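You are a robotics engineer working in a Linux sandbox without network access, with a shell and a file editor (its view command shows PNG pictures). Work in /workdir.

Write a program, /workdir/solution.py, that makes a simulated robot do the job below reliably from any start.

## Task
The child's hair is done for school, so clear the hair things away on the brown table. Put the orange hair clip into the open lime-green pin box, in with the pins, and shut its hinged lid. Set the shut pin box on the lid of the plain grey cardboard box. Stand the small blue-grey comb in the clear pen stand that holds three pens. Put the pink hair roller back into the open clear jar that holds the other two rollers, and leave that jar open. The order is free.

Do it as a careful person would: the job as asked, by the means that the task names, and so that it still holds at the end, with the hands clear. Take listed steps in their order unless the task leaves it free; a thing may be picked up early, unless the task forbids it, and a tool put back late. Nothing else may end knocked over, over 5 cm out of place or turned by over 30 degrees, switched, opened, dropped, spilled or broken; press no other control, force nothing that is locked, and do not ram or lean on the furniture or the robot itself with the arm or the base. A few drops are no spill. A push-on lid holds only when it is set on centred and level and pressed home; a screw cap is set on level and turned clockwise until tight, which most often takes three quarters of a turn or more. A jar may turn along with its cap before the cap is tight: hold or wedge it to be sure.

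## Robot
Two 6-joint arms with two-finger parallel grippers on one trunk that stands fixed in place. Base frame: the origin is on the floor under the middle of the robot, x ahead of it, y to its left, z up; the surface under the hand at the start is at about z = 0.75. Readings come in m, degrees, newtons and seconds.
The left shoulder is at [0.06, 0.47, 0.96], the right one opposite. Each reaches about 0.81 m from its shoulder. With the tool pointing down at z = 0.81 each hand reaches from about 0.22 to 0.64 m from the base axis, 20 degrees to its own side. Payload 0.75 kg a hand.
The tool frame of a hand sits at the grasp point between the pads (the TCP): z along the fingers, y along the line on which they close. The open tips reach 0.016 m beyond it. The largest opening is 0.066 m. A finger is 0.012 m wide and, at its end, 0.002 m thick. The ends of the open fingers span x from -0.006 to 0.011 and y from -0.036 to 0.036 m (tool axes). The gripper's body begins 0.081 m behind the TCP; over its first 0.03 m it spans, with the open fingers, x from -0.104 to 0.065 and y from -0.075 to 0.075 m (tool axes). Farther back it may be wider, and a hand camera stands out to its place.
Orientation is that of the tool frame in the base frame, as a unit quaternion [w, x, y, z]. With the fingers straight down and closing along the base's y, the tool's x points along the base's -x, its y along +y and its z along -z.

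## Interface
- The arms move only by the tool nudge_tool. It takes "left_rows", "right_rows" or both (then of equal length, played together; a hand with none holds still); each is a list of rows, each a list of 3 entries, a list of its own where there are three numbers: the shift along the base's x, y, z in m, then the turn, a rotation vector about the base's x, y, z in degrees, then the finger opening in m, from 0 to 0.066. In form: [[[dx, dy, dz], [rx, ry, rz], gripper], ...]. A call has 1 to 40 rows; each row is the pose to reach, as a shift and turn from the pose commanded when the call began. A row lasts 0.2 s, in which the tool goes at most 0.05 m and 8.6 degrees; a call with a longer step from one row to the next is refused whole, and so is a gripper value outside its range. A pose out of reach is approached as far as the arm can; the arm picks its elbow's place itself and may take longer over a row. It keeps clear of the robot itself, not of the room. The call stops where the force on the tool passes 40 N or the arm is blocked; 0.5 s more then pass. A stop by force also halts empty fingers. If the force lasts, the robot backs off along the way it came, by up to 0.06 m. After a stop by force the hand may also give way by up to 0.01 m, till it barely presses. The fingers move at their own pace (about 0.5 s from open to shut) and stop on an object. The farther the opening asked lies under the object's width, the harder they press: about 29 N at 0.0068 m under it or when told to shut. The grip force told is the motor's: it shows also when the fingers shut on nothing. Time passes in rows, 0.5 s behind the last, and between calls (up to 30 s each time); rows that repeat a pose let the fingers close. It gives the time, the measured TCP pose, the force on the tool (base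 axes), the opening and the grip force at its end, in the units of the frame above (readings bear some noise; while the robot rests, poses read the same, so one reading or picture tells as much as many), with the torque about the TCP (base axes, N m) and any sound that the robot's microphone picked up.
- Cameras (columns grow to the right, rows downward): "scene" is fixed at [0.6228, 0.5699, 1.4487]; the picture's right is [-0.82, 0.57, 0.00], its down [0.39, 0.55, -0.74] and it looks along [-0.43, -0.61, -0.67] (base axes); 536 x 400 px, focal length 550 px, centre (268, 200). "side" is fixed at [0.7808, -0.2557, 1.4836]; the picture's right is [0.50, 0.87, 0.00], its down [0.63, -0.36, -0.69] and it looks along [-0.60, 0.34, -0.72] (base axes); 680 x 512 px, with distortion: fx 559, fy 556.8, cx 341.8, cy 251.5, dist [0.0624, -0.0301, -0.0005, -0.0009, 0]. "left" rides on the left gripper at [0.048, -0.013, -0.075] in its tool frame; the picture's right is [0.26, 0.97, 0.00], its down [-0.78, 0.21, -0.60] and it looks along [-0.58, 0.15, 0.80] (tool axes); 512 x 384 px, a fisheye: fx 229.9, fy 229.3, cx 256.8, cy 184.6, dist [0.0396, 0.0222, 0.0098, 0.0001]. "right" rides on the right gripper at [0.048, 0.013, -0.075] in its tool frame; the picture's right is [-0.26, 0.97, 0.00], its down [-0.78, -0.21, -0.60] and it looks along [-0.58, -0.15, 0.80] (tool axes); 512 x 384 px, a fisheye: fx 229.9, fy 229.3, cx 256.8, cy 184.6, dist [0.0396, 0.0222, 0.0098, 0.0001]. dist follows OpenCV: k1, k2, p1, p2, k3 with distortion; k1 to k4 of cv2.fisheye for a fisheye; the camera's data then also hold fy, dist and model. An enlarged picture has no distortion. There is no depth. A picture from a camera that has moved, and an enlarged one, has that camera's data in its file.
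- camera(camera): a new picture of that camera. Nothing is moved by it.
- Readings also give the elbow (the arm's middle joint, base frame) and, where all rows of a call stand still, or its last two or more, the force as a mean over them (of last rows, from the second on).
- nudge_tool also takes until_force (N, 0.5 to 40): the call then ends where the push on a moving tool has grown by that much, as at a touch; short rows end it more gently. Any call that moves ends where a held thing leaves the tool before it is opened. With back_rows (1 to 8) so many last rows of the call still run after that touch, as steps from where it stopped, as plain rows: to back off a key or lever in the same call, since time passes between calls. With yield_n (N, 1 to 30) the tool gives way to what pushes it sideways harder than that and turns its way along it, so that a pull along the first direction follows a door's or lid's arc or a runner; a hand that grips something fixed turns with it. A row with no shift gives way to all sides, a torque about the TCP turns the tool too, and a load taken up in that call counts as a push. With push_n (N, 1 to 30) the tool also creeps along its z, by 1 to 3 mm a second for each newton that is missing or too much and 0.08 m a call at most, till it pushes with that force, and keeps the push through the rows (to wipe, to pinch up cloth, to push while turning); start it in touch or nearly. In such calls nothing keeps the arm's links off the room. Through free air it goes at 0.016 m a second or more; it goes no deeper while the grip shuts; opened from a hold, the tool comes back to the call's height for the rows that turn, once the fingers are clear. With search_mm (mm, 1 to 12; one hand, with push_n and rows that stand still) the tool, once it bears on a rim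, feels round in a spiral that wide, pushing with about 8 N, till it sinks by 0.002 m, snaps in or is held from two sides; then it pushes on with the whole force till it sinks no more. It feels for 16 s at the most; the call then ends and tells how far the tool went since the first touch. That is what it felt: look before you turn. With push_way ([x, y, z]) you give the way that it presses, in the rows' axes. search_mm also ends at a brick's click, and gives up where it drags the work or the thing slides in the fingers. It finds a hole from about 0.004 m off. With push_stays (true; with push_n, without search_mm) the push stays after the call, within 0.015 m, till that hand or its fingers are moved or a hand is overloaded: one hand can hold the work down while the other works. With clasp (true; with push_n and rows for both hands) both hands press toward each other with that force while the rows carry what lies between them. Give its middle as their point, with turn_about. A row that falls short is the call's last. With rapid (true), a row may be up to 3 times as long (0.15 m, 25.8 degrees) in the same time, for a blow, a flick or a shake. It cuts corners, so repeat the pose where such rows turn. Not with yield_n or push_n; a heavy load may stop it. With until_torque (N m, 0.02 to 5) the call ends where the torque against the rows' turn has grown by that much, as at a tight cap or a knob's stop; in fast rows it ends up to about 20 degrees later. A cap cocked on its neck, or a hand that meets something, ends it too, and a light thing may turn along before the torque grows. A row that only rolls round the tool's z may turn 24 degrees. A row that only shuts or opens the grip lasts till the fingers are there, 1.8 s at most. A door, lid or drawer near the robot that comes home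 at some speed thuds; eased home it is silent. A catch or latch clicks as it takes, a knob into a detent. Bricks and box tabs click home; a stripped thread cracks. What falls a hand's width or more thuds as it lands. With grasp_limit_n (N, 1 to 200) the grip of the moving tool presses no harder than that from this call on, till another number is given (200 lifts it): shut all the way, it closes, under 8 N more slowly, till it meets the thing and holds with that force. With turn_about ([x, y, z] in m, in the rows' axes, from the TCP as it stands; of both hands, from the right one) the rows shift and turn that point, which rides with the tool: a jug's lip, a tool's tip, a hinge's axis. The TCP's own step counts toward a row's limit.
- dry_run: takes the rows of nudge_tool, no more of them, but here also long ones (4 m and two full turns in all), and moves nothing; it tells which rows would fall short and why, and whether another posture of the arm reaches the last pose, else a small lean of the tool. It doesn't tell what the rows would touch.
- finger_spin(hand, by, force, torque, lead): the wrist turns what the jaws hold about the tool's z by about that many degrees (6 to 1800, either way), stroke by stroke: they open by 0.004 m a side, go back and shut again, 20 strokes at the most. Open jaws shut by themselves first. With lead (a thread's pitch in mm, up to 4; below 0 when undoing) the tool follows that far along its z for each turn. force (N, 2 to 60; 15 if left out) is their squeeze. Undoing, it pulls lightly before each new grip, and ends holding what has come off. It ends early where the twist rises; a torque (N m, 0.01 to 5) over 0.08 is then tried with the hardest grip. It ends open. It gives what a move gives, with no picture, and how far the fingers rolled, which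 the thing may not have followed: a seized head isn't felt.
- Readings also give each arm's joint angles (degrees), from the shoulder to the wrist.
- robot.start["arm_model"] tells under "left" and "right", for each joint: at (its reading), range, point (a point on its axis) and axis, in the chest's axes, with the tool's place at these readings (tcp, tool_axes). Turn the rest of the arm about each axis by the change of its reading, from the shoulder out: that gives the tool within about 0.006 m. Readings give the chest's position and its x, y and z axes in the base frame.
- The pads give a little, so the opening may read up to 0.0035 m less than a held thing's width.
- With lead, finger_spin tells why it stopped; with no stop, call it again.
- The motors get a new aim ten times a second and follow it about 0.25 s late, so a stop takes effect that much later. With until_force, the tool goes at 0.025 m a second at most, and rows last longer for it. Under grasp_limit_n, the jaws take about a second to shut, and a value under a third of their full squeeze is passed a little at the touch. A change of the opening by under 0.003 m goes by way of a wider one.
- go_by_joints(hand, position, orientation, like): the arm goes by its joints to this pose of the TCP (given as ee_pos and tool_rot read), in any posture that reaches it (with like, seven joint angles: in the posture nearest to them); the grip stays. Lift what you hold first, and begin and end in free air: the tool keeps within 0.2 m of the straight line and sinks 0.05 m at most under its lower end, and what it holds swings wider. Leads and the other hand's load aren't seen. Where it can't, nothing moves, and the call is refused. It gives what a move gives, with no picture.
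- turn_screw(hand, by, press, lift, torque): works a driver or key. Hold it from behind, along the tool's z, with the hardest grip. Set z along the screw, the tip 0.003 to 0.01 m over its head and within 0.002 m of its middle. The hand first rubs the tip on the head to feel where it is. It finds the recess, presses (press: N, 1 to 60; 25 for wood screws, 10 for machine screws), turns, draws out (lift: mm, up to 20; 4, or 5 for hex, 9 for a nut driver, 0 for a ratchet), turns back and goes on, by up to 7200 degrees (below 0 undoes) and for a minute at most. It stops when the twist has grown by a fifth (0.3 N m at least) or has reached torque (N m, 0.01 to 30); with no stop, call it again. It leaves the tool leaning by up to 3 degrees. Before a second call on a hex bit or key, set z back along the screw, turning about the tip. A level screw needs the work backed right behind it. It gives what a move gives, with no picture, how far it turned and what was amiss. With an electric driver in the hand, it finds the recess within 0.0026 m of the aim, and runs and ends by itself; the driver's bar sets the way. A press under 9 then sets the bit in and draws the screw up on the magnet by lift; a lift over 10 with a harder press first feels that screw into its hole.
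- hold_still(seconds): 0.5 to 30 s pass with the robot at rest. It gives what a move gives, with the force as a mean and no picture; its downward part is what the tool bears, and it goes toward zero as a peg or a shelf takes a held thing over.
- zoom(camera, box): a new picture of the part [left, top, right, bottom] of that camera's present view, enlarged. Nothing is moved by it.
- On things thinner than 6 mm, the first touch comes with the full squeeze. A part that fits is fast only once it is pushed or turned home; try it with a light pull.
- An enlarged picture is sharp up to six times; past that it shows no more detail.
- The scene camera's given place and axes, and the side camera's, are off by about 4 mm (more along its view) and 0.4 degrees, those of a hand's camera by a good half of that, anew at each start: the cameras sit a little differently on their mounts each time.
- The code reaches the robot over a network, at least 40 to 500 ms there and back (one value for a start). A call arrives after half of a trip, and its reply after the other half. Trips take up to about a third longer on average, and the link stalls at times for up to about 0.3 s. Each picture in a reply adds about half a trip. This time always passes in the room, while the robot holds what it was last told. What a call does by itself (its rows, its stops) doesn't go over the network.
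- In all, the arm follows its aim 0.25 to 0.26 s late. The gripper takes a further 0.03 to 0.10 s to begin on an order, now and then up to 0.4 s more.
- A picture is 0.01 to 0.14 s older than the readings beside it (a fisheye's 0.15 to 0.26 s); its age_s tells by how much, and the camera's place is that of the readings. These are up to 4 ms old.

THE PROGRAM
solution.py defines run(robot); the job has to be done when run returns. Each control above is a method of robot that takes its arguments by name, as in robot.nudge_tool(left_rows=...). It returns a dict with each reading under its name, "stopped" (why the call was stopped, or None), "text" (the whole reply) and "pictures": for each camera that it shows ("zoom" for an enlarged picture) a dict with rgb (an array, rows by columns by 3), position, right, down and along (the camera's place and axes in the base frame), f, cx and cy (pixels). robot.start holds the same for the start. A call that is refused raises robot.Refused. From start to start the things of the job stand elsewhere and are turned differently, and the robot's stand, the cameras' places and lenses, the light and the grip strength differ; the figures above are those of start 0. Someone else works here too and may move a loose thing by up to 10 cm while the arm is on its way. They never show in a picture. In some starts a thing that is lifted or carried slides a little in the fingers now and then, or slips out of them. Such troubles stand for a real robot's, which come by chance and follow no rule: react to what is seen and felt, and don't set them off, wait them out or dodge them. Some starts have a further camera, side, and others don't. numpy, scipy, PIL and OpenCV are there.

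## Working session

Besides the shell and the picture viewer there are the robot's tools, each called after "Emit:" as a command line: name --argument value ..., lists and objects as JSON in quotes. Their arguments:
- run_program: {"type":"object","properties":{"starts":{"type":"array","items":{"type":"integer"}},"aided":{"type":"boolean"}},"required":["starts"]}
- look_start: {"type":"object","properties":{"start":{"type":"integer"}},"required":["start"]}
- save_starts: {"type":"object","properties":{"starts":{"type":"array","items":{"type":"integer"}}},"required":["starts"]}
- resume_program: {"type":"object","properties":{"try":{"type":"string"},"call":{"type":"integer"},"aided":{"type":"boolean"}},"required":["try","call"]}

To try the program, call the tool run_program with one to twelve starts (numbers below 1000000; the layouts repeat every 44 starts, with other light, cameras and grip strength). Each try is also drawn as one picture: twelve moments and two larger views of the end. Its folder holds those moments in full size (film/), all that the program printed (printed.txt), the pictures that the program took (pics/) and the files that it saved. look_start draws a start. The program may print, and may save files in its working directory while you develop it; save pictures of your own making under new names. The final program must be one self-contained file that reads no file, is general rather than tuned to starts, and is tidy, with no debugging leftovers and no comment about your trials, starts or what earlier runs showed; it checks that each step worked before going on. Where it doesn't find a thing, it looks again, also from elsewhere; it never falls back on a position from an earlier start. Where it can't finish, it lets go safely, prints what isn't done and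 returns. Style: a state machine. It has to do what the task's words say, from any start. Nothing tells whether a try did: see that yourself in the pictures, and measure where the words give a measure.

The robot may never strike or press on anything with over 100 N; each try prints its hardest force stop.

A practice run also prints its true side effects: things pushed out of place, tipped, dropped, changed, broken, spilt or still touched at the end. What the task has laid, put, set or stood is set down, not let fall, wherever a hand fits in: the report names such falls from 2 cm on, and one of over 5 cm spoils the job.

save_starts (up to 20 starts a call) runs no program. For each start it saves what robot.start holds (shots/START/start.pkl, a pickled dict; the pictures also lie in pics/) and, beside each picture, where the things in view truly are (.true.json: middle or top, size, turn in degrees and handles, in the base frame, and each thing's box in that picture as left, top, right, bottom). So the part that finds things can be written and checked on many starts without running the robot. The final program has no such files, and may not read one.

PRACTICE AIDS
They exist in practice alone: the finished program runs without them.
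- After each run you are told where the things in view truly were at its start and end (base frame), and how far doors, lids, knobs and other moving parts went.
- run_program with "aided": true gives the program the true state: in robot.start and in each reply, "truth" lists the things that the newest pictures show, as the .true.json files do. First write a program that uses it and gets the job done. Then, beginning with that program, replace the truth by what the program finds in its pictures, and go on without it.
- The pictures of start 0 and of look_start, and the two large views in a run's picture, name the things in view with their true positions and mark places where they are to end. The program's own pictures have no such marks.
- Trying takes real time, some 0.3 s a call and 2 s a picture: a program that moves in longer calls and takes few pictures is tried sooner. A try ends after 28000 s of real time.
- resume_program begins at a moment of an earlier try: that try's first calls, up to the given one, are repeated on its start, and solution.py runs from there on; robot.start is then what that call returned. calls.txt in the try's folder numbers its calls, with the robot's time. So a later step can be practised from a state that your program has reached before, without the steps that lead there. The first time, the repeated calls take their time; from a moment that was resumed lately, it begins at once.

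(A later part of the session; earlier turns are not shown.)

```bash
cd /workdir; cat src/60_plan.py
```

```text
# ---------------------------------------------------------------- choosing grasps and places

# The hand behind its fingers: the rail, the camera, the housing opposite it and the wrist, as low and high corners.
HAND_BOXES = np.array([[[-0.031, -0.077, -0.119], [0.028, 0.077, -0.088]],
                       [[0, -0.03, -0.125], [0.062, 0.03, -0.086]],
                       [[-0.118, -0.025, -0.16], [0, 0.025, -0.103]],
                       [[-0.038, -0.035, -0.29], [0.032, 0.035, -0.119]]])
HAND_CORNERS = np.vstack([grid(*box.T) for box in HAND_BOXES])
# The robot's base plate and shoulders, with the margin that it keeps from them.
ROBOT_BODY = np.vstack([grid(np.arange(0.06, 0.18, 0.028), np.arange(-0.55, 0.56, 0.02), [0.79, 0.83, 0.868]),
                        grid([0.185], np.arange(-0.55, 0.56, 0.01), [0.79, 0.81, 0.833]),
                        *(grid([0.125], side * np.arange(0.41, 0.54, 0.02), np.arange(0.89, 1.05, 0.02))
                          for side in (1, -1))])
RISE, STAND_OFF = 0.03 * UP, 0.055
# How far a joint turns in a row.
PACE, CARRYING_PACE = 5.5 * RAD, 3.5 * RAD
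SLANTS = np.vstack([np.zeros(3), 0.6 * turn(2, np.arange(8) * np.pi / 4)[:, :, 0]])

# Hand poses in a thing's frame, each with a cost, the opening to come with, and the thing's width between the pads.
Grasps = namedtuple("Grasps", "hands costs openings widths")
# Poses for a thing, each with a cost and the shift to where its way in begins, and how far the fingers may open there.
Places = namedtuple("Places", "poses costs rises play")
# A way to handle a thing, with the state that sets about it.
Plan = namedtuple("Plan", "cost state arm place rise grasp opening width", defaults=[None] * 7)
NO_PLAN = Plan(np.inf)


def hand_gap(hands, opening, points):
    """How far each hand pose stays from the points and, but for its fingertips, from the table."""
    p, R = hands.p.reshape(-1, 3), hands.R.reshape(-1, 3, 3)
    half = np.broadcast_to(np.float32(opening) / 2, len(p))
    gaps = np.minimum((R[:, 2] @ HAND_CORNERS.T).min(1), 0.017 - half * np.abs(R[:, 2, 1])) + p[:, 2] - TABLE
    for part in (np.s_[i:i + 24] for i in range(0, len(p), 24)):
        middles = p[part] - 0.13 * R[part, :, 2]
        near = points[(np.abs(points - middles.mean(0)) < 0.18 + np.ptp(middles, axis=0)).all(1)]
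        if len(near):
            axes = np.float32(R[part].transpose(2, 0, 1))
            x, y, z = axes @ np.float32(near.T) - (axes * np.float32(p[part])).sum(-1, keepdims=True)
            y, back = np.abs(y), np.clip(-z, 0, 0.058)
            out = y - half[part, None]
            beside = 0.95 * (np.abs(x) - 0.0052 - 0.335 * back + 0.2 * np.maximum(out, 0))
            across = np.maximum(0.05 * back - out, 0.9 * (out - 0.0023 - 0.455 * back))
            gap = np.maximum(np.maximum(beside, across), np.maximum(z, -0.1 - z))
            for low, high in np.float32(HAND_BOXES):
                gap = np.minimum(gap, np.maximum(np.maximum(np.maximum(low[0] - x, x - high[0]), y - high[1]),
                                                 np.maximum(low[2] - z, z - high[2])))
            gaps[part] = np.minimum(gaps[part], gap.min(1))
    return gaps.reshape(hands.p.shape[:-1])


def gap_cost(gap):
    return np.where(gap > 0, 6 * np.clip(1 - gap / 0.009, 0, 1) ** 2 + 0.5 * np.clip(1 - gap / 0.025, 0, 1), np.inf)


def lowering_cost(hands, rises, openings, points):
    """The cost of how near the hands come to the points on their way in to these poses."""
    rises, openings = np.broadcast_to(rises, hands.p.shape), np.broadcast_to(openings, len(hands))
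    keys = np.round(np.c_[hands.p * 2000, hands.R.reshape(-1, 9) * 50, rises * 200, openings * 200])
    _, first, same = np.unique(keys, axis=0, return_index=True, return_inverse=True)
    hands, rises, openings, gaps = hands[first], rises[first], openings[first], np.ones(len(first))
    for share in np.linspace(0, 1, 2 + int(norm(rises).max() / 0.02)) ** 1.5:
        left = gaps > 0
        gaps[left] = np.minimum(gaps[left], hand_gap(hands[left].shifted(share * rises[left]), openings[left], points))
    return gap_cost(gaps)[same.ravel()]


def reach_cost(arm, hands, rises=RISE):
    """The cost of how near the arm comes to its limits, and of how poorly its camera sees the table."""
    low, high = arm.joints_for(hands), arm.joints_for(hands.shifted(rises))
    slack = np.where(np.abs(high - low).max(-1) < 1, np.minimum(arm.slack(low), arm.slack(high)), -1)
    view = np.arccos(np.clip(-hands.R[..., 2, :] @ arm.mount.R[:, 2], -1, 1))
    return np.where(slack > 0, 2 * np.clip(1 - slack / (14 * RAD), 0, 1) ** 2 + strain(low) + 0.3 * view ** 4, np.inf)


def pinches(spots, pitches, rolls=(0,)):
    """Hand poses and their costs; a spot is where the lowest fingertip corner's level is met, and a heading."""
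    index, flip, pitch, roll = grid(range(len(spots)), [0, np.pi], np.array(pitches) * RAD, np.array(rolls) * RAD).T
    spots = np.array(spots, float)[index.astype(int)]
    R = turn(2, spots[:, 3] + flip) @ turn(0, roll) @ turn(1, pitch) @ DOWNWARD
    lift = 0.0052 * np.abs(np.sin(pitch)) + 0.012 * np.abs(np.sin(roll))
    return Pose(spots[:, :3] + lift[:, None] * UP, R), 0.5 * pitch ** 2 + (roll / (11 * RAD)) ** 2


def grasps_of(name, seen):
    """The ways to take a thing as it stands or lies."""
    pose, pitches = seen.pose, range(-50, 51, 5)

    def spot(x, y, z, heading=0.0):
        return [*pose.apply(np.array([[x, y, z]]))[0], pose.yaw + heading]

    if name == "comb":
        ends = [spot(side * (COMB_LENGTH / 2 - 0.011), 0, 0) for side in (1, -1)]
        (hands, costs), opening, width = pinches(ends, pitches), 0.048, COMB_WIDTH
    elif name == "clip":
        # Across its middle, or else by its ends with the fingertips level.
        middle = [*spot(-0.001, 0, 0.005)[:2], pose.apply(SHAPES[name].body())[:, 2].min() + 0.001]
        hands, costs = pinches([middle + [pose.yaw], middle + [pose.yaw + np.pi / 2]], pitches, range(-12, 13, 4))
        by_ends = np.abs(hands.R[:, :, 1] @ pose.R[:, 0]) > 0.5
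        costs += by_ends * np.where(np.abs(hands.R[:, 2, 1]) < RAD, 2, 1000)
        opening, width = np.where(by_ends, [[FULLY_OPEN], [0.05]], [[0.028], [0.012]])
    elif name == "roller" and upright(pose):
        top = pose.apply(ROLLER[np.argsort(pose.apply(ROLLER)[:, 2])[20:]]).mean(0) - 0.01 * UP
        spots = [[*top, heading] for heading in np.arange(12) * np.pi / 12]
        (hands, costs), opening, width = pinches(spots, range(-42, 43, 6)), 0.044, 2 * ROLLER_RADIUS
    elif name == "roller":
        ends = [[*spot(0, 0, z)[:2], spot(0, 0, z)[2] - 0.006, np.arctan2(pose.R[1, 2], pose.R[0, 2])]
                for z in (0.01, ROLLER_HEIGHT - 0.01)]
        (hands, costs), opening, width = pinches(ends, pitches), 0.044, 2 * ROLLER_RADIUS
    elif seen.angle < 10 * RAD:
        beside_tab = [spot(side * x, 0.0007, z) for side in (1, -1)
                      for x, z in ((0.01, 0.005), (0.015, 0.008), (0.02, 0.011))]
        (hands, costs), opening, width = pinches(beside_tab, pitches), FULLY_OPEN, 0.059
        costs += ((pose.inv() @ hands).p[:, 0] / 0.015) ** 4 / 3
    else:
        # The open box is taken by a wall, with the pads upright: a twist as they close would toss the pins.
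        sides = [spot(side * 0.03, y, 0.011, np.pi / 2) for side in (1, -1) for y in (-0.014, -0.005)]
        front = [spot(x, -0.0267, 0.011) for x in (-0.015, 0, 0.015)]
        (hands, costs), opening, width = pinches(sides + front, range(-54, 55, 3)), 0.018, 0.0025
    useful = costs < 100
    return Grasps((pose.inv() @ hands)[useful], *(each[useful] for each in np.broadcast_arrays(costs, opening, width)))


def picking_costs(arm, grasps, pose, points):
    hands = pose @ grasps.hands
    costs = grasps.costs + reach_cost(arm, hands)
    able = np.isfinite(costs)
    if able.any():
        costs[able] += lowering_cost(hands[able], RISE, grasps.openings[able], points)
    return costs


def placing_costs(arm, grasps, places, points, wanted=True):
    """The cost of each place, one a column, for each wanted grasp."""
    hands = places.poses[None] @ grasps.hands[:, None]
    costs = np.where(np.reshape(wanted, (-1, 1)), places.costs + reach_cost(arm, hands, places.rises), np.inf)
    g, p = np.nonzero(np.isfinite(costs))
    if len(g):
        costs[g, p] += lowering_cost(hands[g, p], places.rises[p], grasps.widths[g] + places.play, points)
    return costs


def room(poses, body, points, way=UP):
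    """How far a thing stays from the points on its way in to each pose, all of them at one height."""
    above = points[points[:, 2] > poses[0].apply(body)[:, 2].min()]
    flat = np.eye(3) - np.outer(way, way)
    return cKDTree(above @ flat).query(poses.apply(body) @ flat)[0].min(-1)


def varied(poses, costs, rises, play, turns=Pose()[None]):
    """Each of the poses in each of the thing's own equivalent turns."""
    a, b = grid(np.flatnonzero(np.isfinite(costs)), range(len(turns))).astype(int).T
    return Places(poses[a] @ turns[b], costs[a], np.broadcast_to(rises, poses.p.shape)[a], play)


def about(middle, *rotations):
    """Every combination of the rotations, as turns about the middle point."""
    R = np.array([np.linalg.multi_dot([np.eye(3), *combination]) for combination in itertools.product(*rotations)])
    return Pose(middle, R) @ Pose(-np.array(middle))


HALF_TURNS = [turn(axis, [0, np.pi]) for axis in range(3)]
ROLLER_TURNS = about([0, 0, ROLLER_HEIGHT / 2], turn(2, np.arange(24) * np.pi / 12), HALF_TURNS[0])


def places_in_jar(jar, points):
    """Beside the other rollers: in where there is most room, then a little towards the middle for the fingers."""
    spots = grid(*[np.arange(-0.02, 0.0201, 0.001)] * 2)
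    spots = spots[norm(spots) < 0.02]
    gaps = room(jar @ standing(*spots.T, z=JAR_FLOOR), circle(ROLLER_RADIUS, 0), points)
    entry = spots[gaps.argmax()]
    inwards, fall = grid([0, 0.002], np.arange(0.002, 0.024, 0.003)).T
    poses = jar @ standing(*(entry - inwards[:, None] * unit(entry)).T, z=JAR_FLOOR + fall)
    rises = (jar @ standing(*entry, z=JAR_HEIGHT + 0.02)).p - poses.p
    return varied(poses, (fall / 0.014) ** 2 + 7 * (fall > 0.018) + (inwards / 0.003) ** 2, rises, 0.004, ROLLER_TURNS)


def places_in_stand(stand, points):
    """Upright or leaning a little; room counts most at the rim, since lower down the pens and walls guide it."""
    points = points[norm(points - stand.p - 0.07 * UP) < 0.1]
    edge = np.linspace([COMB_LENGTH / 2, -COMB_WIDTH / 2, 0], [COMB_LENGTH / 2, COMB_WIDTH / 2, 0], 11)
    middle = COMB_THICKNESS / 2 * UP
    spots = grid(np.arange(-0.029, 0.0291, 0.001), np.arange(-0.018, 0.0181, 0.003))
    found = []
    for yaw, lean, height in grid(np.arange(24) * np.pi / 12, [0, 10 * RAD], [0.002, 0.011, 0.019]):
        tilted = Pose(R=turn(1, lean + np.pi / 2)) @ Pose(-edge[5] - middle)
        poses = stand @ standing(0, 0, yaw, STAND_FLOOR + height) @ standing(*spots.T, z=0) @ tilted
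        way = -poses.R[0, :, 0]
        deep, high = (room(poses, edge + middle, points[points[:, 2] > TABLE + level], way) - COMB_THICKNESS / 2
                      for level in (0, 0.055))
        costs = gap_cost(np.minimum(high, deep + 0.005)) + 0.1 * gap_cost(deep) + (height / 0.019) ** 2
        found.append((costs.min(), poses.p[costs.argmin()], poses.R[0], way * (STAND_HEIGHT + 0.015 - height)))
    costs, p, R, rises = map(np.array, zip(*found))
    costs[costs > costs.min() + 5] = np.inf
    return varied(Pose(p, R), costs, rises, 0.008, about(middle, HALF_TURNS[0], HALF_TURNS[2]))


def places_in_box(box, clip, points):
    lying = Pose([0, 0, 0.006], turn(2, -clip.yaw) @ clip.R) @ Pose([0, 0, -0.006])
    y, yaw, tip, roll = grid([-0.005, 0], np.arange(-45, 46, 15) * RAD, [-0.2, 0, 0.2], [-0.25, 0, 0.25]).T
    height = BOX_FLOOR + 0.008 + 0.02 * np.abs(tip) + 0.008 * np.abs(roll)
    poses = box @ standing(0, y, yaw, height) @ Pose(R=turn(1, tip) @ turn(0, roll)) @ lying
    costs = 0.5 * gap_cost(room(poses, SHAPES["clip"].body(), points) - 0.001) + (tip / 0.2) ** 2 + (roll / 0.35) ** 2
    return varied(poses, costs, RISE, 0.007, about([0, 0, 0], HALF_TURNS[2]))


def places_on_grey_box(grey_box):
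    yaw = np.arange(24) * np.pi / 12
    return varied(grey_box @ standing(0, 0, yaw, GREY_BOX_HEIGHT), 0.4 * np.sin(2 * yaw) ** 2, RISE, 0.007)


def sway_cost(arm, start, end, grasp):
    """The cost of how far a load that could spill tips half way between these joint positions."""
    tilt = np.arccos(np.clip((arm.true_pose((start + end) / 2).R[..., 2, :] * grasp.R[..., 2, :]).sum(-1), -1, 1))
    return np.where(tilt < 35 * RAD, (tilt / (12 * RAD)) ** 2, np.inf)


def best_plan(arms, grasps, pose, places, pick_points, place_points, spills):
    """The cheapest way for one arm to take the thing from its pose to one of the places."""
    plans = []
    for arm in arms:
        picking = picking_costs(arm, grasps, pose, pick_points)
        costs = picking[:, None] + placing_costs(arm, grasps, places, place_points, picking < picking.min() + 5)
        g, p = np.nonzero(np.isfinite(costs))
        if len(g):
            start, end = (arm.joints_for(at @ grasps.hands[g]) for at in (pose, places.poses[p]))
            costs = costs[g, p] + 0.15 * np.abs(end - start).max(-1) ** 2
            if spills:
                costs += sway_cost(arm, start, end, grasps.hands[g])
            g, p = g[costs.argmin()], p[costs.argmin()]
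            plans.append(Plan(costs.min(), "pick", arm, places.poses[p], places.rises[p],
                              grasps.hands[g], grasps.openings[g], grasps.widths[g]))
    return min(plans, key=lambda plan: plan.cost, default=NO_PLAN)


def cost_by_pose(arms, hands, costs, poses):
    """For a thing at each of the poses, the least cost over the arms and over the hand poses in its frame."""
    least = np.full(len(poses), np.inf)
    for arm, cost in zip(arms, costs):
        for index in np.argsort(cost)[:30]:
            if np.isfinite(cost[index]):
                least = np.minimum(least, cost[index] + reach_cost(arm, poses @ hands[index]))
    return least


def lid_sweep(angle):
    """A fingertip's way, in the pin box's frame, from behind the open lid round the hinge to the shut lid's top."""
    angles = (angle + 24 * RAD) * (1 - np.linspace(0, 1, 91) ** 1.3)
    return HINGE + turn(0, -angles) @ [0, -0.047, SHUT_HEIGHT - BOX_HEIGHT]


def plan_shutting(arms, box, points):
    """The cheapest arm and hand orientation to swing the lid shut with; the plan's place is where it sets out."""
    sweep = box.pose.apply(lid_sweep(box.angle))
    spots = [[0, 0, 0, box.pose.yaw + k * np.pi / 6] for k in range(6)]
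    hands, costs = pinches(spots, range(-45, 46, 15), (-12, 0, 12))
    start, body = Pose(sweep[0], hands.R), box.pose.apply(SHAPES["pin box"].body(box.angle))
    costs = 0.5 * costs + lowering_cost(start, RISE, 0, np.vstack([points, body]))
    costs += sum(gap_cost(hand_gap(Pose(tip, hands.R), 0, points)) for tip in sweep[[40, 65, 90]])
    costs += 3 * np.clip(hands.R[:, :, 2] @ box.pose.R[:, 1], 0, 1) ** 2
    plans = []
    for arm in arms:
        path = arm.joints_for(Pose(sweep[:, None], hands.R))
        total = costs + np.max([reach_cost(arm, Pose(tip, hands.R)) for tip in sweep[::18]], 0)
        total[np.ptp(path, axis=0).max(-1) > 1.2] = np.inf
        plans.append(Plan(total.min(), "shut", arm, start[total.argmin()], RISE))
    return min(plans, key=lambda plan: plan.cost)


def plan_dragging(arms, name, seen, shifts, points):
    """The cheapest way to slide a thing under the closed fingertips, by one of the shifts, to where it can be taken."""
    pose, body, grasps = seen.pose, SHAPES[name].body(), grasps_of(name, seen)
    low = points[points[:, 2] < TABLE + 0.039]
    gaps = [room(pose.shifted(share * shifts), body, low) for share in np.linspace(0, 1, 5)]
    shifts = shifts[np.min(gaps, 0) > np.minimum(gaps[0] - 0.002, 0.006)]
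    onward = [30 * norm(shift) + min(picking_costs(arm, grasps, pose.shifted(shift), points).min() for arm in arms)
              for shift in shifts]
    top = pose.p + body[:, 2].max() * UP
    hands, costs = pinches([[*top, k * np.pi / 6] for k in range(6)], range(-60, 61, 10))
    plans, rises = [], -STAND_OFF * hands.R[:, :, 2]
    for index, arm in itertools.product(np.argsort(onward)[:6], arms):
        total = costs + np.max([reach_cost(arm, at, rises) + lowering_cost(at, rises, 0, points)
                                for at in (hands.shifted(share * shifts[index]) for share in (0, 0.5, 1))], 0)
        plans.append(Plan(total.min() + onward[index], "drag", arm, pose.shifted(shifts[index]),
                          rises[total.argmin()], pose.inv() @ hands[total.argmin()]))
    return min(plans, key=lambda plan: plan.cost, default=NO_PLAN)


def vantage(arm, target, distance, heading, points):
    """A hand pose that looks down at the target, as steeply as the arm can, with its cost."""
    tilt, further = grid(np.arange(0, 51, 10) * RAD, [0, 0.03, 0.06]).T
    R = turn(2, np.arctan2(*(target - arm.shoulder)[1::-1])) @ turn(1, -tilt) @ turn(2, heading) @ DOWNWARD
    hands = Pose(target + 0.015 * R[..., 0] - (distance + further)[:, None] * R[..., 2], R)
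    joints = arm.joints_for(hands)
    able = (arm.slack(joints) > 2 * RAD) & (hand_gap(hands, FULLY_OPEN, points) > 0.025)
    costs = np.where(able, tilt ** 2 + 5 * further + strain(joints), np.inf)
    return costs.min(), hands[costs.argmin()]


def clearance(hands, opening, load, points):
    """How far each hand pose keeps the hand and its load from the points and from the table."""
    carried = hands.apply(load)
    near = points[((points > carried.min((0, 1)) - 0.04) & (points < carried.max((0, 1)) + 0.04)).all(1)]
    gaps = cKDTree(np.vstack([near, [0, 0, 0]])).query(carried)[0]
    return np.minimum(np.minimum(gaps, carried[..., 2] - TABLE).min(-1), hand_gap(hands, opening, points))


def route(arm, goal, load, points, pace):
    """Joint positions up, across and down to the goal, no higher than it takes to keep the hand and its load clear."""
    def gaps(path):
        return clearance(arm.true_pose(path), arm.opening, load, points)

    def leeway(q, slant):
        return np.minimum(gaps(arm.raised(q, 0.06, slant)), 0.014).mean() - 0.001 * norm(slant)

    ends, best = (arm.q, arm.joints_for(goal)), (0.004, None)
    slants = [SLANTS[0] if leeway(q, SLANTS[0]) > 0.013 else max(SLANTS, key=lambda slant: leeway(q, slant))
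              for q in ends]
    for level in TABLE + np.arange(0, 0.31, 0.025):
        up, down = (unstretched(arm.raised(q, max(level - pose.p[2], 0), slant))
                    for q, pose, slant in zip(ends, (arm.pose, goal), slants))
        count = 2 * int(np.abs((down[-1] - up[-1]) * [1, 1, 1, 0.7, 0.7, 0.6]).max() / pace) + 3
        across = np.linspace(up[-1], down[-1], count)
        gap = gaps(across).min()
        if gap > best[0] and all(leg.min() > min(0.003, leg[0] - 0.001) for leg in (gaps(up), gaps(down))):
            best = gap, np.vstack([up[1:], across[::2], down[::-1]])
            if gap > 0.022:
                break
    if best[1] is None or arm.slack(ends[1]) < -2 * RAD:
        raise Trouble(f"the {arm.name} arm finds no clear way")
    return best[1]


def cheapest_chain(pairs, weights, first, last):
    """The nodes along the cheapest way through a graph, from the first one to the last if that can be reached."""
    graph = csr_matrix((weights, pairs.T), (max(pairs.max(initial=0), first, last) + 1,) * 2)
    chain, onward = [first], dijkstra(graph, directed=False, indices=last, return_predecessors=True)[1]
    while onward[chain[-1]] >= 0:
        chain.append(onward[chain[-1]])
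    return chain


def rounded(arm, corners):
    """Joint positions, one a row at a carrying pace, along the way through these, with its corners rounded."""
    rows = np.maximum(np.abs(np.diff(corners, axis=0)).max(1) / CARRYING_PACE,
                      norm(np.diff(arm.true_pose(corners).p, axis=0)) / 0.016)
    marks = np.r_[0, np.cumsum(rows)]
    path = np.transpose([np.interp(np.arange(-1.5, marks[-1] + 2.5, 0.5), marks, each) for each in corners.T])
    return gaussian_filter1d(path, 1.2, axis=0, mode="nearest")[4::2]


def low_route(arm, goal, load, points, table):
    """Joint positions that take a load round tall things, low over the table, where a fall does least harm; or None.

    The way is sought on a lattice of hand poses beside, above and below the straight line.
    """
    def gaps_at(q):
        return np.maximum(clearance(arm.true_pose(q), arm.opening, load, points), 0.001)

    out, back = (unstretched(q[None]) for q in (arm.q, arm.joints_for(goal)))
    start, swing = arm.true_pose(out[-1]).p, back[-1] - out[-1]
    way = arm.true_pose(back[-1]).p - start
    count = 1 + int(max(norm(way) / 0.02, np.abs(swing).max() / (9 * RAD)))
    cells = grid(range(count + 1), range(-6, 7), range(-7, 13))
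    share, offsets = cells[:, :1] / count, cells[:, 1:] @ [0.02 * unit(np.cross(UP, way)), 0.0125 * UP]
    hands = Pose(start + share * way + offsets, arm.true_pose(out[-1] + share * swing).R)
    joints, heights = arm.joints_for(hands), (hands.R[:, 2] @ load.T).min(1) + hands.p[:, 2] - TABLE
    able = (arm.slack(joints) > 0) & (joints[:, 2] > STRETCHED - 2 * RAD) & (heights > 0.015)
    if not able.any():
        return None
    gaps = np.full(len(cells), 0.001)
    gaps[able] = gaps_at(joints[able])
    costs = heights + 0.03 * (1 + (0.019 / gaps) ** 6) + 0.2 * ~table.covers(hands.p[:, :2], 0.03)
    pairs = cKDTree(cells).query_pairs(1.8, output_type="ndarray")
    pairs = pairs[gaps[pairs].min(1) > 0.002]
    lengths = norm(np.subtract(*hands.p[pairs.T])) + 0.5 * np.abs(np.subtract(*joints[pairs.T])).max(1) ** 2
    first, last = np.flatnonzero(~cells[:, 1:].any(1))[[0, -1]]
    chain = cheapest_chain(pairs, lengths * costs[pairs].sum(1), first, last)
    if chain[-1] != last:
        return None
    path = np.vstack([out, rounded(arm, joints[chain]), back[::-1]])
    gaps = gaps_at(path)
    return path[1:] if gaps.min() > min(0.013, gaps[0] - 0.001, gaps[-1] - 0.001) else None
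```

```bash
cd /workdir; cat src/10_base.py; cat dev/ds.py dev/mg.py dev/x_drop.py dev/x_trace.py dev/x_track.py dev/rec.py dev/build.py
```

```text
"""Clears the hair things away: roller into the jar, comb into the pen stand, clip into the pin box, which is then
shut and set on the grey box.

The hand cameras are placed by matching the table's wood grain to a map made at the start, which also teaches each
arm how far its readings are off. Things are found by fitting their outlines to the pictures. Grasps and places are
chosen by cost, for reach and for room. The state machine at the end of the file runs

    survey -> choose -> pick -> deliver -> verify -> choose -> ... -> finish

with shut and drag in place of pick and deliver where a step needs them, and recover after any trouble.
"""

import copy
import itertools
from collections import Counter, namedtuple

import cv2
import numpy as np
from scipy.linalg import block_diag
from scipy.ndimage import binary_fill_holes, gaussian_filter1d, minimum_filter1d
from scipy.sparse import csr_matrix
from scipy.sparse.csgraph import dijkstra
from scipy.spatial import cKDTree
from scipy.spatial.transform import Rotation

TABLE = 0.75
UP = np.array([0.0, 0.0, 1.0])
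DOWNWARD = np.diag([-1.0, 1.0, -1.0])
RAD = np.pi / 180


class Trouble(Exception):
    """A step did not work out; the state machine decides what to try next."""


# ---------------------------------------------------------------- geometry

def turn(axis, angle):
    """Rotation matrices about coordinate axis 0, 1 or 2, for any array of angles."""
    angle = np.asarray(angle, float)
    i, j = (axis + 1) % 3, (axis + 2) % 3
    R = np.zeros(angle.shape + (3, 3))
    R[..., axis, axis] = 1
    R[..., i, i] = R[..., j, j] = np.cos(angle)
    R[..., j, i] = np.sin(angle)
    R[..., i, j] = -R[..., j, i]
    return R


def from_rotvec(v):
    return Rotation.from_rotvec(v).as_matrix()


def to_rotvec(R):
    return Rotation.from_matrix(R).as_rotvec()


def wrap(angle):
    return (angle + np.pi) % (2 * np.pi) - np.pi


def norm(v):
    return np.linalg.norm(v, axis=-1)


def unit(v):
    return v / (norm(v)[..., None] + 1e-12)


def blur(image, sigma):
    return cv2.GaussianBlur(image, (0, 0), sigma)


def grid(*axes):
    """Every combination of the given values, one a row."""
    return np.stack(np.meshgrid(*axes, indexing="ij"), -1).reshape(-1, len(axes)).astype(float)


class Pose:
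    """A rigid transform, or an array of them."""

    def __init__(self, p=(0, 0, 0), R=np.eye(3)):
        p, R = np.asarray(p, float), np.asarray(R, float)
        shape = np.broadcast_shapes(p.shape[:-1], R.shape[:-2])
        self.p, self.R = np.broadcast_to(p, shape + (3,)), np.broadcast_to(R, shape + (3, 3))

    def __matmul__(self, other):
        return Pose(self.p + (self.R @ other.p[..., None])[..., 0], self.R @ other.R)

    def __getitem__(self, index):
        return Pose(self.p[index], self.R[index])

    def __len__(self):
        return len(self.p)

    def inv(self):
        R = self.R.swapaxes(-1, -2)
        return Pose(-(R @ self.p[..., None])[..., 0], R)

    def apply(self, points):
        return points @ self.R.swapaxes(-1, -2) + self.p[..., None, :]

    def shifted(self, by):
        return Pose(self.p + by, self.R)

    def nudged(self, step):
        """Shifted by step[:3] and turned about its own origin by the rotation vector step[3:]."""
        return Pose(self.p + step[..., :3], from_rotvec(step[..., 3:]) @ self.R)

    def step_to(self, other):
        return np.concatenate([other.p - self.p, to_rotvec(other.R @ self.R.swapaxes(-1, -2))], -1)

    @property
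    def yaw(self):
        return np.arctan2(self.R[..., 1, 0], self.R[..., 0, 0])


def standing(x, y, yaw=0.0, z=TABLE):
    return Pose(np.stack(np.broadcast_arrays(x, y, z), -1), turn(2, yaw))


def upright(pose):
    return abs(pose.R[2, 2]) > 0.7


def pose_spread(metres, degrees):
    """The covariance of a pose that is so uncertain in every direction."""
    return np.diag(np.repeat([metres, degrees * RAD], 3) ** 2)


def kalman(x, P, H, innovation, noise):
    gain = P @ H.T @ np.linalg.inv(H @ P @ H.T + noise)
    P = P - gain @ H @ P
    return x + gain @ innovation, (P + P.T) / 2


# builds ds/NAME.pkl: the calibrated survey views, the two close views of the stand, the table's top and the truth
from cal1 import *
import time
def packv(v): return dict(rgb=cv2.imencode('.png',v.rgb)[1],p=np.array(v.pose.p),R=np.array(v.pose.R),f=v.f,c=v.c,lens=v.lens,k=v.k,hidden=np.packbits(v.hidden))
def unpackv(G,d):
    v=G['View'].__new__(G['View']); v.rgb=cv2.imdecode(d['rgb'],1); v.pose=G['Pose'](d['p'],d['R']); v.f,v.c,v.lens,v.k=d['f'],d['c'],d['lens'],d['k']
    v.hidden=np.unpackbits(d['hidden'])[:v.rgb.shape[0]*v.rgb.shape[1]].reshape(v.rgb.shape[:2]); v.wood=None; v.cues={}; v.q=None; v.located=True; return v
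def load(G,f):
    d=pickle.load(open(f,'rb')); sc=G['Scene'](); sc.table.top=np.unpackbits(d['top'])[:850*1200].reshape(850,1200)
    return sc,[unpackv(G,v) for v in d['views']],[unpackv(G,v) for v in d['close']],d['truth']
def make(G,log,name,pics=None):
    rb=Fake(log,pics); job,out=calibrated(G,rb); close=[]
    for k in range(2):
        j=rb.n
        while rb.L[j][0]!='camera': j+=1
        job.arm=[a for a in job.arms if a.name==rb.L[j][1]['camera']][0]; job.arm.read(rb.L[j-1][2]); job.arm.error_cov=job.arm.error_cov+2*G['DRIFT']
        close.append(G['Job'].look(job))
    truth={}
    for t in rb.start.get('truth') or []: truth.setdefault(t['name'],t)
    pickle.dump(dict(views=[packv(v) for v in out['views']],close=[packv(v) for v in close],top=np.packbits(job.scene.table.top),truth=truth),open('/workdir/ds/%s.pkl'%name,'wb'))
if __name__=='__main__':
    G=module()
    for d in sys.argv[1:]:
        name=os.path.basename(d)
        if os.path.exists('/workdir/ds/%s.pkl'%name): continue
        t=time.time()
        try: make(G,d+'/log.pkl',name); print(name,'%.0f'%(time.time()-t),flush=True)
        except Exception as e: print(name,'ERR',repr(e)[:100],flush=True)
# margins of the survey's finds: every fitted guess with its quality, true or false
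from ds import *
G=module(); globals().update({k:v for k,v in G.items() if not k.startswith('__')})
TN={'pin box':'pin box','grey box':'gift box lid','jar':'roller jar','stand':'pen stand','comb':'fine comb','clip':'orange hair clip','roller':'hair roller'}
def one(f):
    sc,views,close,truth=load(G,f); R={}; rf=sc.refit; got=[]
    def refit(*a): r=rf(*a); got.append(r); return r
    sc.refit=refit
    for name in CONVINCING:
        got.clear(); ok=sc.find(name,views); t=np.array(truth[TN[name]]['centre'][:2])
        R[name]=dict(all=[(np.array(s.pose.p),np.array(s.pose.R),s.angle,s.quality,float(norm(s.pose.p[:2]-t))) for s in got],err=float(norm(sc.pose(name).p[:2]-t)) if ok else None,q=sc.things[name].quality if ok else 0)
    return R
if __name__=='__main__':
    out=sys.argv[1]; os.makedirs(out,exist_ok=True)
    for f in sys.argv[2:]:
        n=os.path.basename(f)
        if os.path.exists(out+'/'+n): continue
        try: pickle.dump(one(f),open(out+'/'+n,'wb'))
        except Exception as e: print(n,'ERR',repr(e)[:100],flush=True)
DROP=['roller']
_travel0=Job.travel
def _travel(self,hand):
    if self.held and self.name in DROP and not self.tries['dropped '+self.name] and not self.scene.could_spill(self.name):
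        self.tries['dropped '+self.name]+=1
        path=route(self.arm,hand,self.load(),self.obstacles(),3.5*RAD)
        f=np.random.default_rng(int(abs(self.arm.pose.p[0])*1e6)).uniform(0.1,0.9)
        self.arm.follow(path[:max(int(f*len(path)),1)])
        print('   !! DROP',self.name,'at %.2f'%f,(self.arm.pose.p*1e3).round())
        self.arm.grip(self.arm.opening+0.006); self.arm.grip(0)
        raise Trouble('dropped on purpose')
    return _travel0(self,hand)
Job.travel=_travel
# development only: traces the job
import time as _t
def _tr(cls,name,after):
    f=getattr(cls,name)
    def g(self,*a,**k):
        t0=_t.process_time(); r=f(self,*a,**k); after(self,r,_t.process_time()-t0,*a); return r
    g.__name__=name; setattr(cls,name,g)
def _pp(P): return (np.array(P.p),np.array(P.R))
def _hd(H): z=H.R[:,2]; return '(%.0f,%.0f,%.0f) tilt %.0f az %.0f cam %s'%(*((H.p-TABLE*UP)*1e3),np.arccos(-z[2])/RAD,np.arctan2(z[1],z[0])/RAD,'up' if H.R[2,0]>0 else 'dn')
JOB=[]; JOBSTATE=['']; VERBOSE=False
for _n in('survey','choose','pick','deliver','shut','drag','verify','recover','set_down','finish'):
    def _mk(n,f):
        def g(self):
            JOB[:]=[self]; JOBSTATE[0]=n; _snap(self,n); print('==',n,self.name,'call',self.robot.n); note('state',name=n,thing=self.name,holder=self.holder)
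            if n=='recover' and self.tries['trouble']>=STOP_AT: return None
            r=f(self)
            if n=='choose' and r!=self.finish:
                p=self.plan; print('  plan',self.step,self.name,'->',self.holder,p.arm.name,'%.1f'%p.cost,*([_hd(self.scene.pose(self.name)@p.grasp),'=>',_hd(p.place@p.grasp)] if p.grasp is not None else [_hd(p.place)]))
            if n=='survey': print('  ',' | '.join('%s (%.0f,%.0f) %.0f° q%.2f'%(k,*v.pose.p[:2]*1e3,v.pose.yaw/RAD,v.quality) for k,v in self.scene.things.items())); note('scene',points=np.float32(self.scene.points()))
            return r
        g.__name__=n; return g
    setattr(Job,_n,_mk(_n,getattr(Job,_n)))
STOP_AT=99
def _look(self,v,dt):
    note('view',name='%s'%self.name,hand=self.arm.name,pose=_pp(v.pose),tool=_pp(self.arm.pose),ok=v.located,hidden=np.packbits(v.hidden),held=self.held and _pp(self.plan.grasp),n=self.robot.n,opening=self.arm.opening,
         things={k:(_pp(s.pose),s.angle) for k,s in self.scene.things.items()})
    if not v.located or max(MATCH)<0.52: print('  look',self.robot.n,v.located,'%.2f'%max(MATCH))
    if VERBOSE or (norm(JUMP[0][:3])>0.003 and self.tries['survey'] and self.name and JOBSTATE[0] in('pick','deliver','shut')): print('  jump #%d'%self.robot.n,JUMP[0][:3]*1e3,JUMP[0][3:]/RAD,'m%.2f'%max(MATCH),'elbow %.0f'%(self.arm.q[2]/RAD))
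    MATCH.clear()
MATCH=[]; JUMP=[]
_al=Arm.locate
def _locate(self,view,table):
    q=self.inverse(view.pose @ (TIPS @ self.mount).inv()); b=self.true_pose(q); r=_al(self,view,table); d=b.step_to(self.pose); JUMP[:]=[d,b]; return r
Arm.locate=_locate
_tr(TableMap,'_align',lambda s,r,dt,*a:MATCH.append(r[2]))
_tr(Job,'look',_look)
_ff=Scene.follow
def _follow(self,name,views):
    b=self.things[name]; r=_ff(self,name,views); s=self.things[name]; d=b.pose.step_to(s.pose)
    print('  follow',name,'#%d'%JOB[0].robot.n,'' if r else 'LOST',d[:2]*1e3,'%.1f° q%.2f'%(d[5]/RAD,s.quality),'lid %.1f'%(s.angle/RAD) if name=='pin box' else ''); return r
Scene.follow=_follow
_ch=Job.check_hold
def _check(self,view):
    look=self.held.look; SL.clear(); r=_ch(self,view)
    d=Pose().step_to(best_of(SL[1:]).pose@look.inv())
    print('  hold #%d'%self.robot.n,'' if r else 'SLID','%.1f'%(self.arm.opening*1e3),'q',*['%.2f'%s.quality for s in SL],d[:3]*1e3,'%.1f°'%(d[4]/RAD)); return r
SL=[]
_tr(Job,'sight_load',lambda s,r,dt,*a:SL.append(r))
_cf=Scene.confirm
def _confirm(self,name,view):
    b=self.things[name]; s=self.refit(name,[view],b); r=_cf(self,name,view); print('  confirm',name,r,(s.pose.p-b.pose.p)[:2]*1e3,'q%.2f'%s.quality); return r
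Scene.confirm=_confirm
_tr(Scene,'is_stowed',lambda s,r,dt,n,v:print('  stowed',n,r,*([(s.pose(HOLDERS[n]).inv()@s.pose(n)).p*1e3,'q%.2f'%s.things[n].quality] if n in s.things and n in('clip','pin box') else [])))
_tr(Arm,'touch_down',lambda s,r,dt,h,f:print('  touch #%d'%s.robot.n,r,'z %.1f'%((s.pose.p[2]-TABLE)*1e3),'F',s.push))
Job.check_hold=_check
_tr(Job,'lower',lambda s,r,dt,hand,rise,*a:print('  lowered #%d'%s.robot.n,'err',(s.arm.pose.p-hand.p)*1e3,'%.1f°'%(norm(s.arm.pose.step_to(hand)[3:])/RAD)))
_tr(Job,'plan_placing',lambda s,r,dt,*a:print('  placing',s.holder,_hd(s.plan.place@s.plan.grasp),*(['rel',(s.scene.pose(s.holder).inv()@s.plan.place).p*1e3] if s.holder else []),'%.1fs'%dt))
_tk=Arm.take
def _take(self):
    n=self.robot.n; r=_tk(self); print('  grip #%d'%self.robot.n,'%.1f'%(r*1e3),'z %.1f'%((self.pose.p[2]-TABLE)*1e3),self.squeeze,'SLID regrip' if self.robot.n>n+3 else ''); return r
Arm.take=_take
_rl=Arm.release
def _release(self,o,w):
    n=self.robot.n; z=self.pose.p[2]; _rl(self,o,w)
    if self.robot.n>n+1: print('  SLID jam #%d-%d'%(n,self.robot.n),'rose %.1f'%((self.pose.p[2]-z)*1e3),'short %.1f'%((self.asked-self.opening)*1e3))
Arm.release=_release
_tr(Scene,'study_jar',lambda s,r,dt,v:print('  rings',r,np.ravel([c.mean(0)[:2]*1e3 for c in np.split(s.contents['jar'],r)]) if r>=2 else ''))

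import pickle as _p, os as _os
class _P(_p.Pickler):
    def persistent_id(s,o):
        if isinstance(o,type) and globals().get(o.__name__) is o and o.__name__ not in('Counter',): return o.__name__
        if JOB and o is JOB[0].robot: return 'robot'
        if isinstance(o,Shape): return 'shape:'+[k for k in SHAPES if SHAPES[k] is o][0]
        if JOB and o is JOB[0].scene.table and s.lean: return 'table'
class _U(_p.Unpickler):
    def persistent_load(s,n): return s.given[n] if n in s.given else SHAPES[n[6:]] if n.startswith('shape:') else globals()[n]
def _dump(o,f,lean):
    with open(f,'wb') as h: p=_P(h); p.lean=lean; p.dump(o)
def _load(f,**given):
    u=_U(open(f,'rb')); u.given=given; return u.load()
def _snap(job,state):
    k=job.tries['survey']
    if not _os.path.exists('table%d.pkl'%k): _dump(job.scene.table,'table%d.pkl'%k,False)
    _dump((job,state,k),'snap%d_%s.pkl'%(job.robot.n,state),True)
RESUME=None
def restore(robot,run,call,state):
    import glob; d='/workdir/runs/'+run
    job,state,k=_load('%s/snap%d_%s.pkl'%(d,call,state),robot=robot,table=None); job.held=getattr(job,'held',None); job.scene.latched=getattr(job.scene,'latched','lid' in job.done); job.scene.table=_load('%s/table%d.pkl'%(d,k)); robot.n=call; JOB[:]=[job]
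    return job
def drive(job,state,until=None):
    while state and job.tries['trouble']<2*MOST_TROUBLES:
        try: state=state()
        except (Trouble,job.robot.Refused) as t: print('Trouble:',t); state=job.recover
        if until and until(job,state): break
def true(robot,*names):
    return ' '.join('%s %s'%(t['name'],np.array(t['centre'])*1e3) for t in robot.truth or [] if t['name'] in names)

_lr=low_route
def low_route(*a):
    p=_lr(*a)
    if p is None: print('  SLID no low route')
    return p
# development only: records every call, keeps prints out of the tool's reply
import pickle as _pk, time as _time, traceback as _tb, builtins as _bi
_OUT=open('out.txt','w')
def print(*a,**k): _bi.print(*a,**k,file=_OUT); _OUT.flush()
np.set_printoptions(suppress=True,precision=1,linewidth=200)
LOG=[]
def _pack(r):
    r=dict(r); r['pictures']={c:{**p,'rgb':cv2.imencode('.png',p['rgb'])[1]} for c,p in (r.get('pictures') or {}).items()}
    return r
class Rec:
    def __init__(s,robot): s._r=robot; s.start=robot.start; s.Refused=robot.Refused; s.n=0; s.truth=robot.start.get('truth'); LOG.append(('start',{},_pack(robot.start)))
    seen={}
    def watch(s,T):
        job=JOB and JOB[0]; busy={'roller':'hair roller','comb':'fine comb','clip':'orange hair clip','pin box':'pin box'}.get(job.name if job and job.held else None)
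        for t in T:
            n,c=t['name'],np.array(t['centre'])*1e3
            if n in('pin box lid','orange hair clip jaw','hair pin','pen') or n==busy or (busy=='pin box' and 'clip' in n): s.seen.pop(n,None); continue
            if n=='hair roller':
                if t['foot_top_z'][0]>0.752 and t['tilt']<45: continue
            if n in s.seen and sum(u['name']==n for u in T)<(4 if n=='hair roller' else 2):
                c0,t0,k=s.seen[n]
                if 2.5<norm(c-c0)<(110 if n in('fine comb','orange hair clip','pin box','hair roller','roller jar','pen stand','gift box lid') else 30) or abs(t.get('tilt',0)-t0.get('tilt',0))>8: print('   >> #%d-%d'%(k,s.n),n,c-c0,'yaw',t0.get('yaw'),t.get('yaw'),'tilt',t.get('tilt'))
                elif norm(c-c0)<=2.5: c=c0
            s.seen[n]=(c,t,s.n)
    def __getattr__(s,name):
        def call(**k):
            r=getattr(s._r,name)(**k); s.n+=1; LOG.append((name,k,_pack(r))); s.truth=r.get('truth') or s.truth
            if r.get('stopped'): print('   !! stopped',s.n,r['stopped'][:75],'e%.0f'%r['left_joint angles' if 'left_rows' in k else 'right_joint angles'][3])
            s.watch(r.get('truth') or [])
            for key in r:
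                if 'sound' in key or 'hear' in key: print('   ~~',s.n,key,r[key])
                if 'out of reach' in key: print('   !! short',s.n,r[key])
            return r
        return call
def note(tag,**k): LOG.append(('note',tag,copy.deepcopy(k)))
_inner=run
def run(robot):
    t0=_time.time()
    try: _inner(Rec(robot))
    except BaseException: print(_tb.format_exc()); _bi.print('CRASH',_tb.format_exc().splitlines()[-1])
    finally:
        print('real %.0f s, cpu %.0f s, calls %d'%(_time.time()-t0,_time.process_time(),sum(l[0]!='note' for l in LOG)))
        _pk.dump(LOG,open('log.pkl','wb'))
import glob,sys
# usage: build.py [extra dev files...]   -> /workdir/solution.py ; with no extras gives the clean program
parts=[open(f).read() for f in sorted(glob.glob('/workdir/src/[0-9]*.py'))]
core=''.join(parts).rstrip()+'\n'
open('/workdir/dev/core.py','w').write(core)
extra=''.join('\n\n'+open('/workdir/dev/'+f).read() for f in sys.argv[1:])
open('/workdir/solution.py','w').write(core+extra)
```

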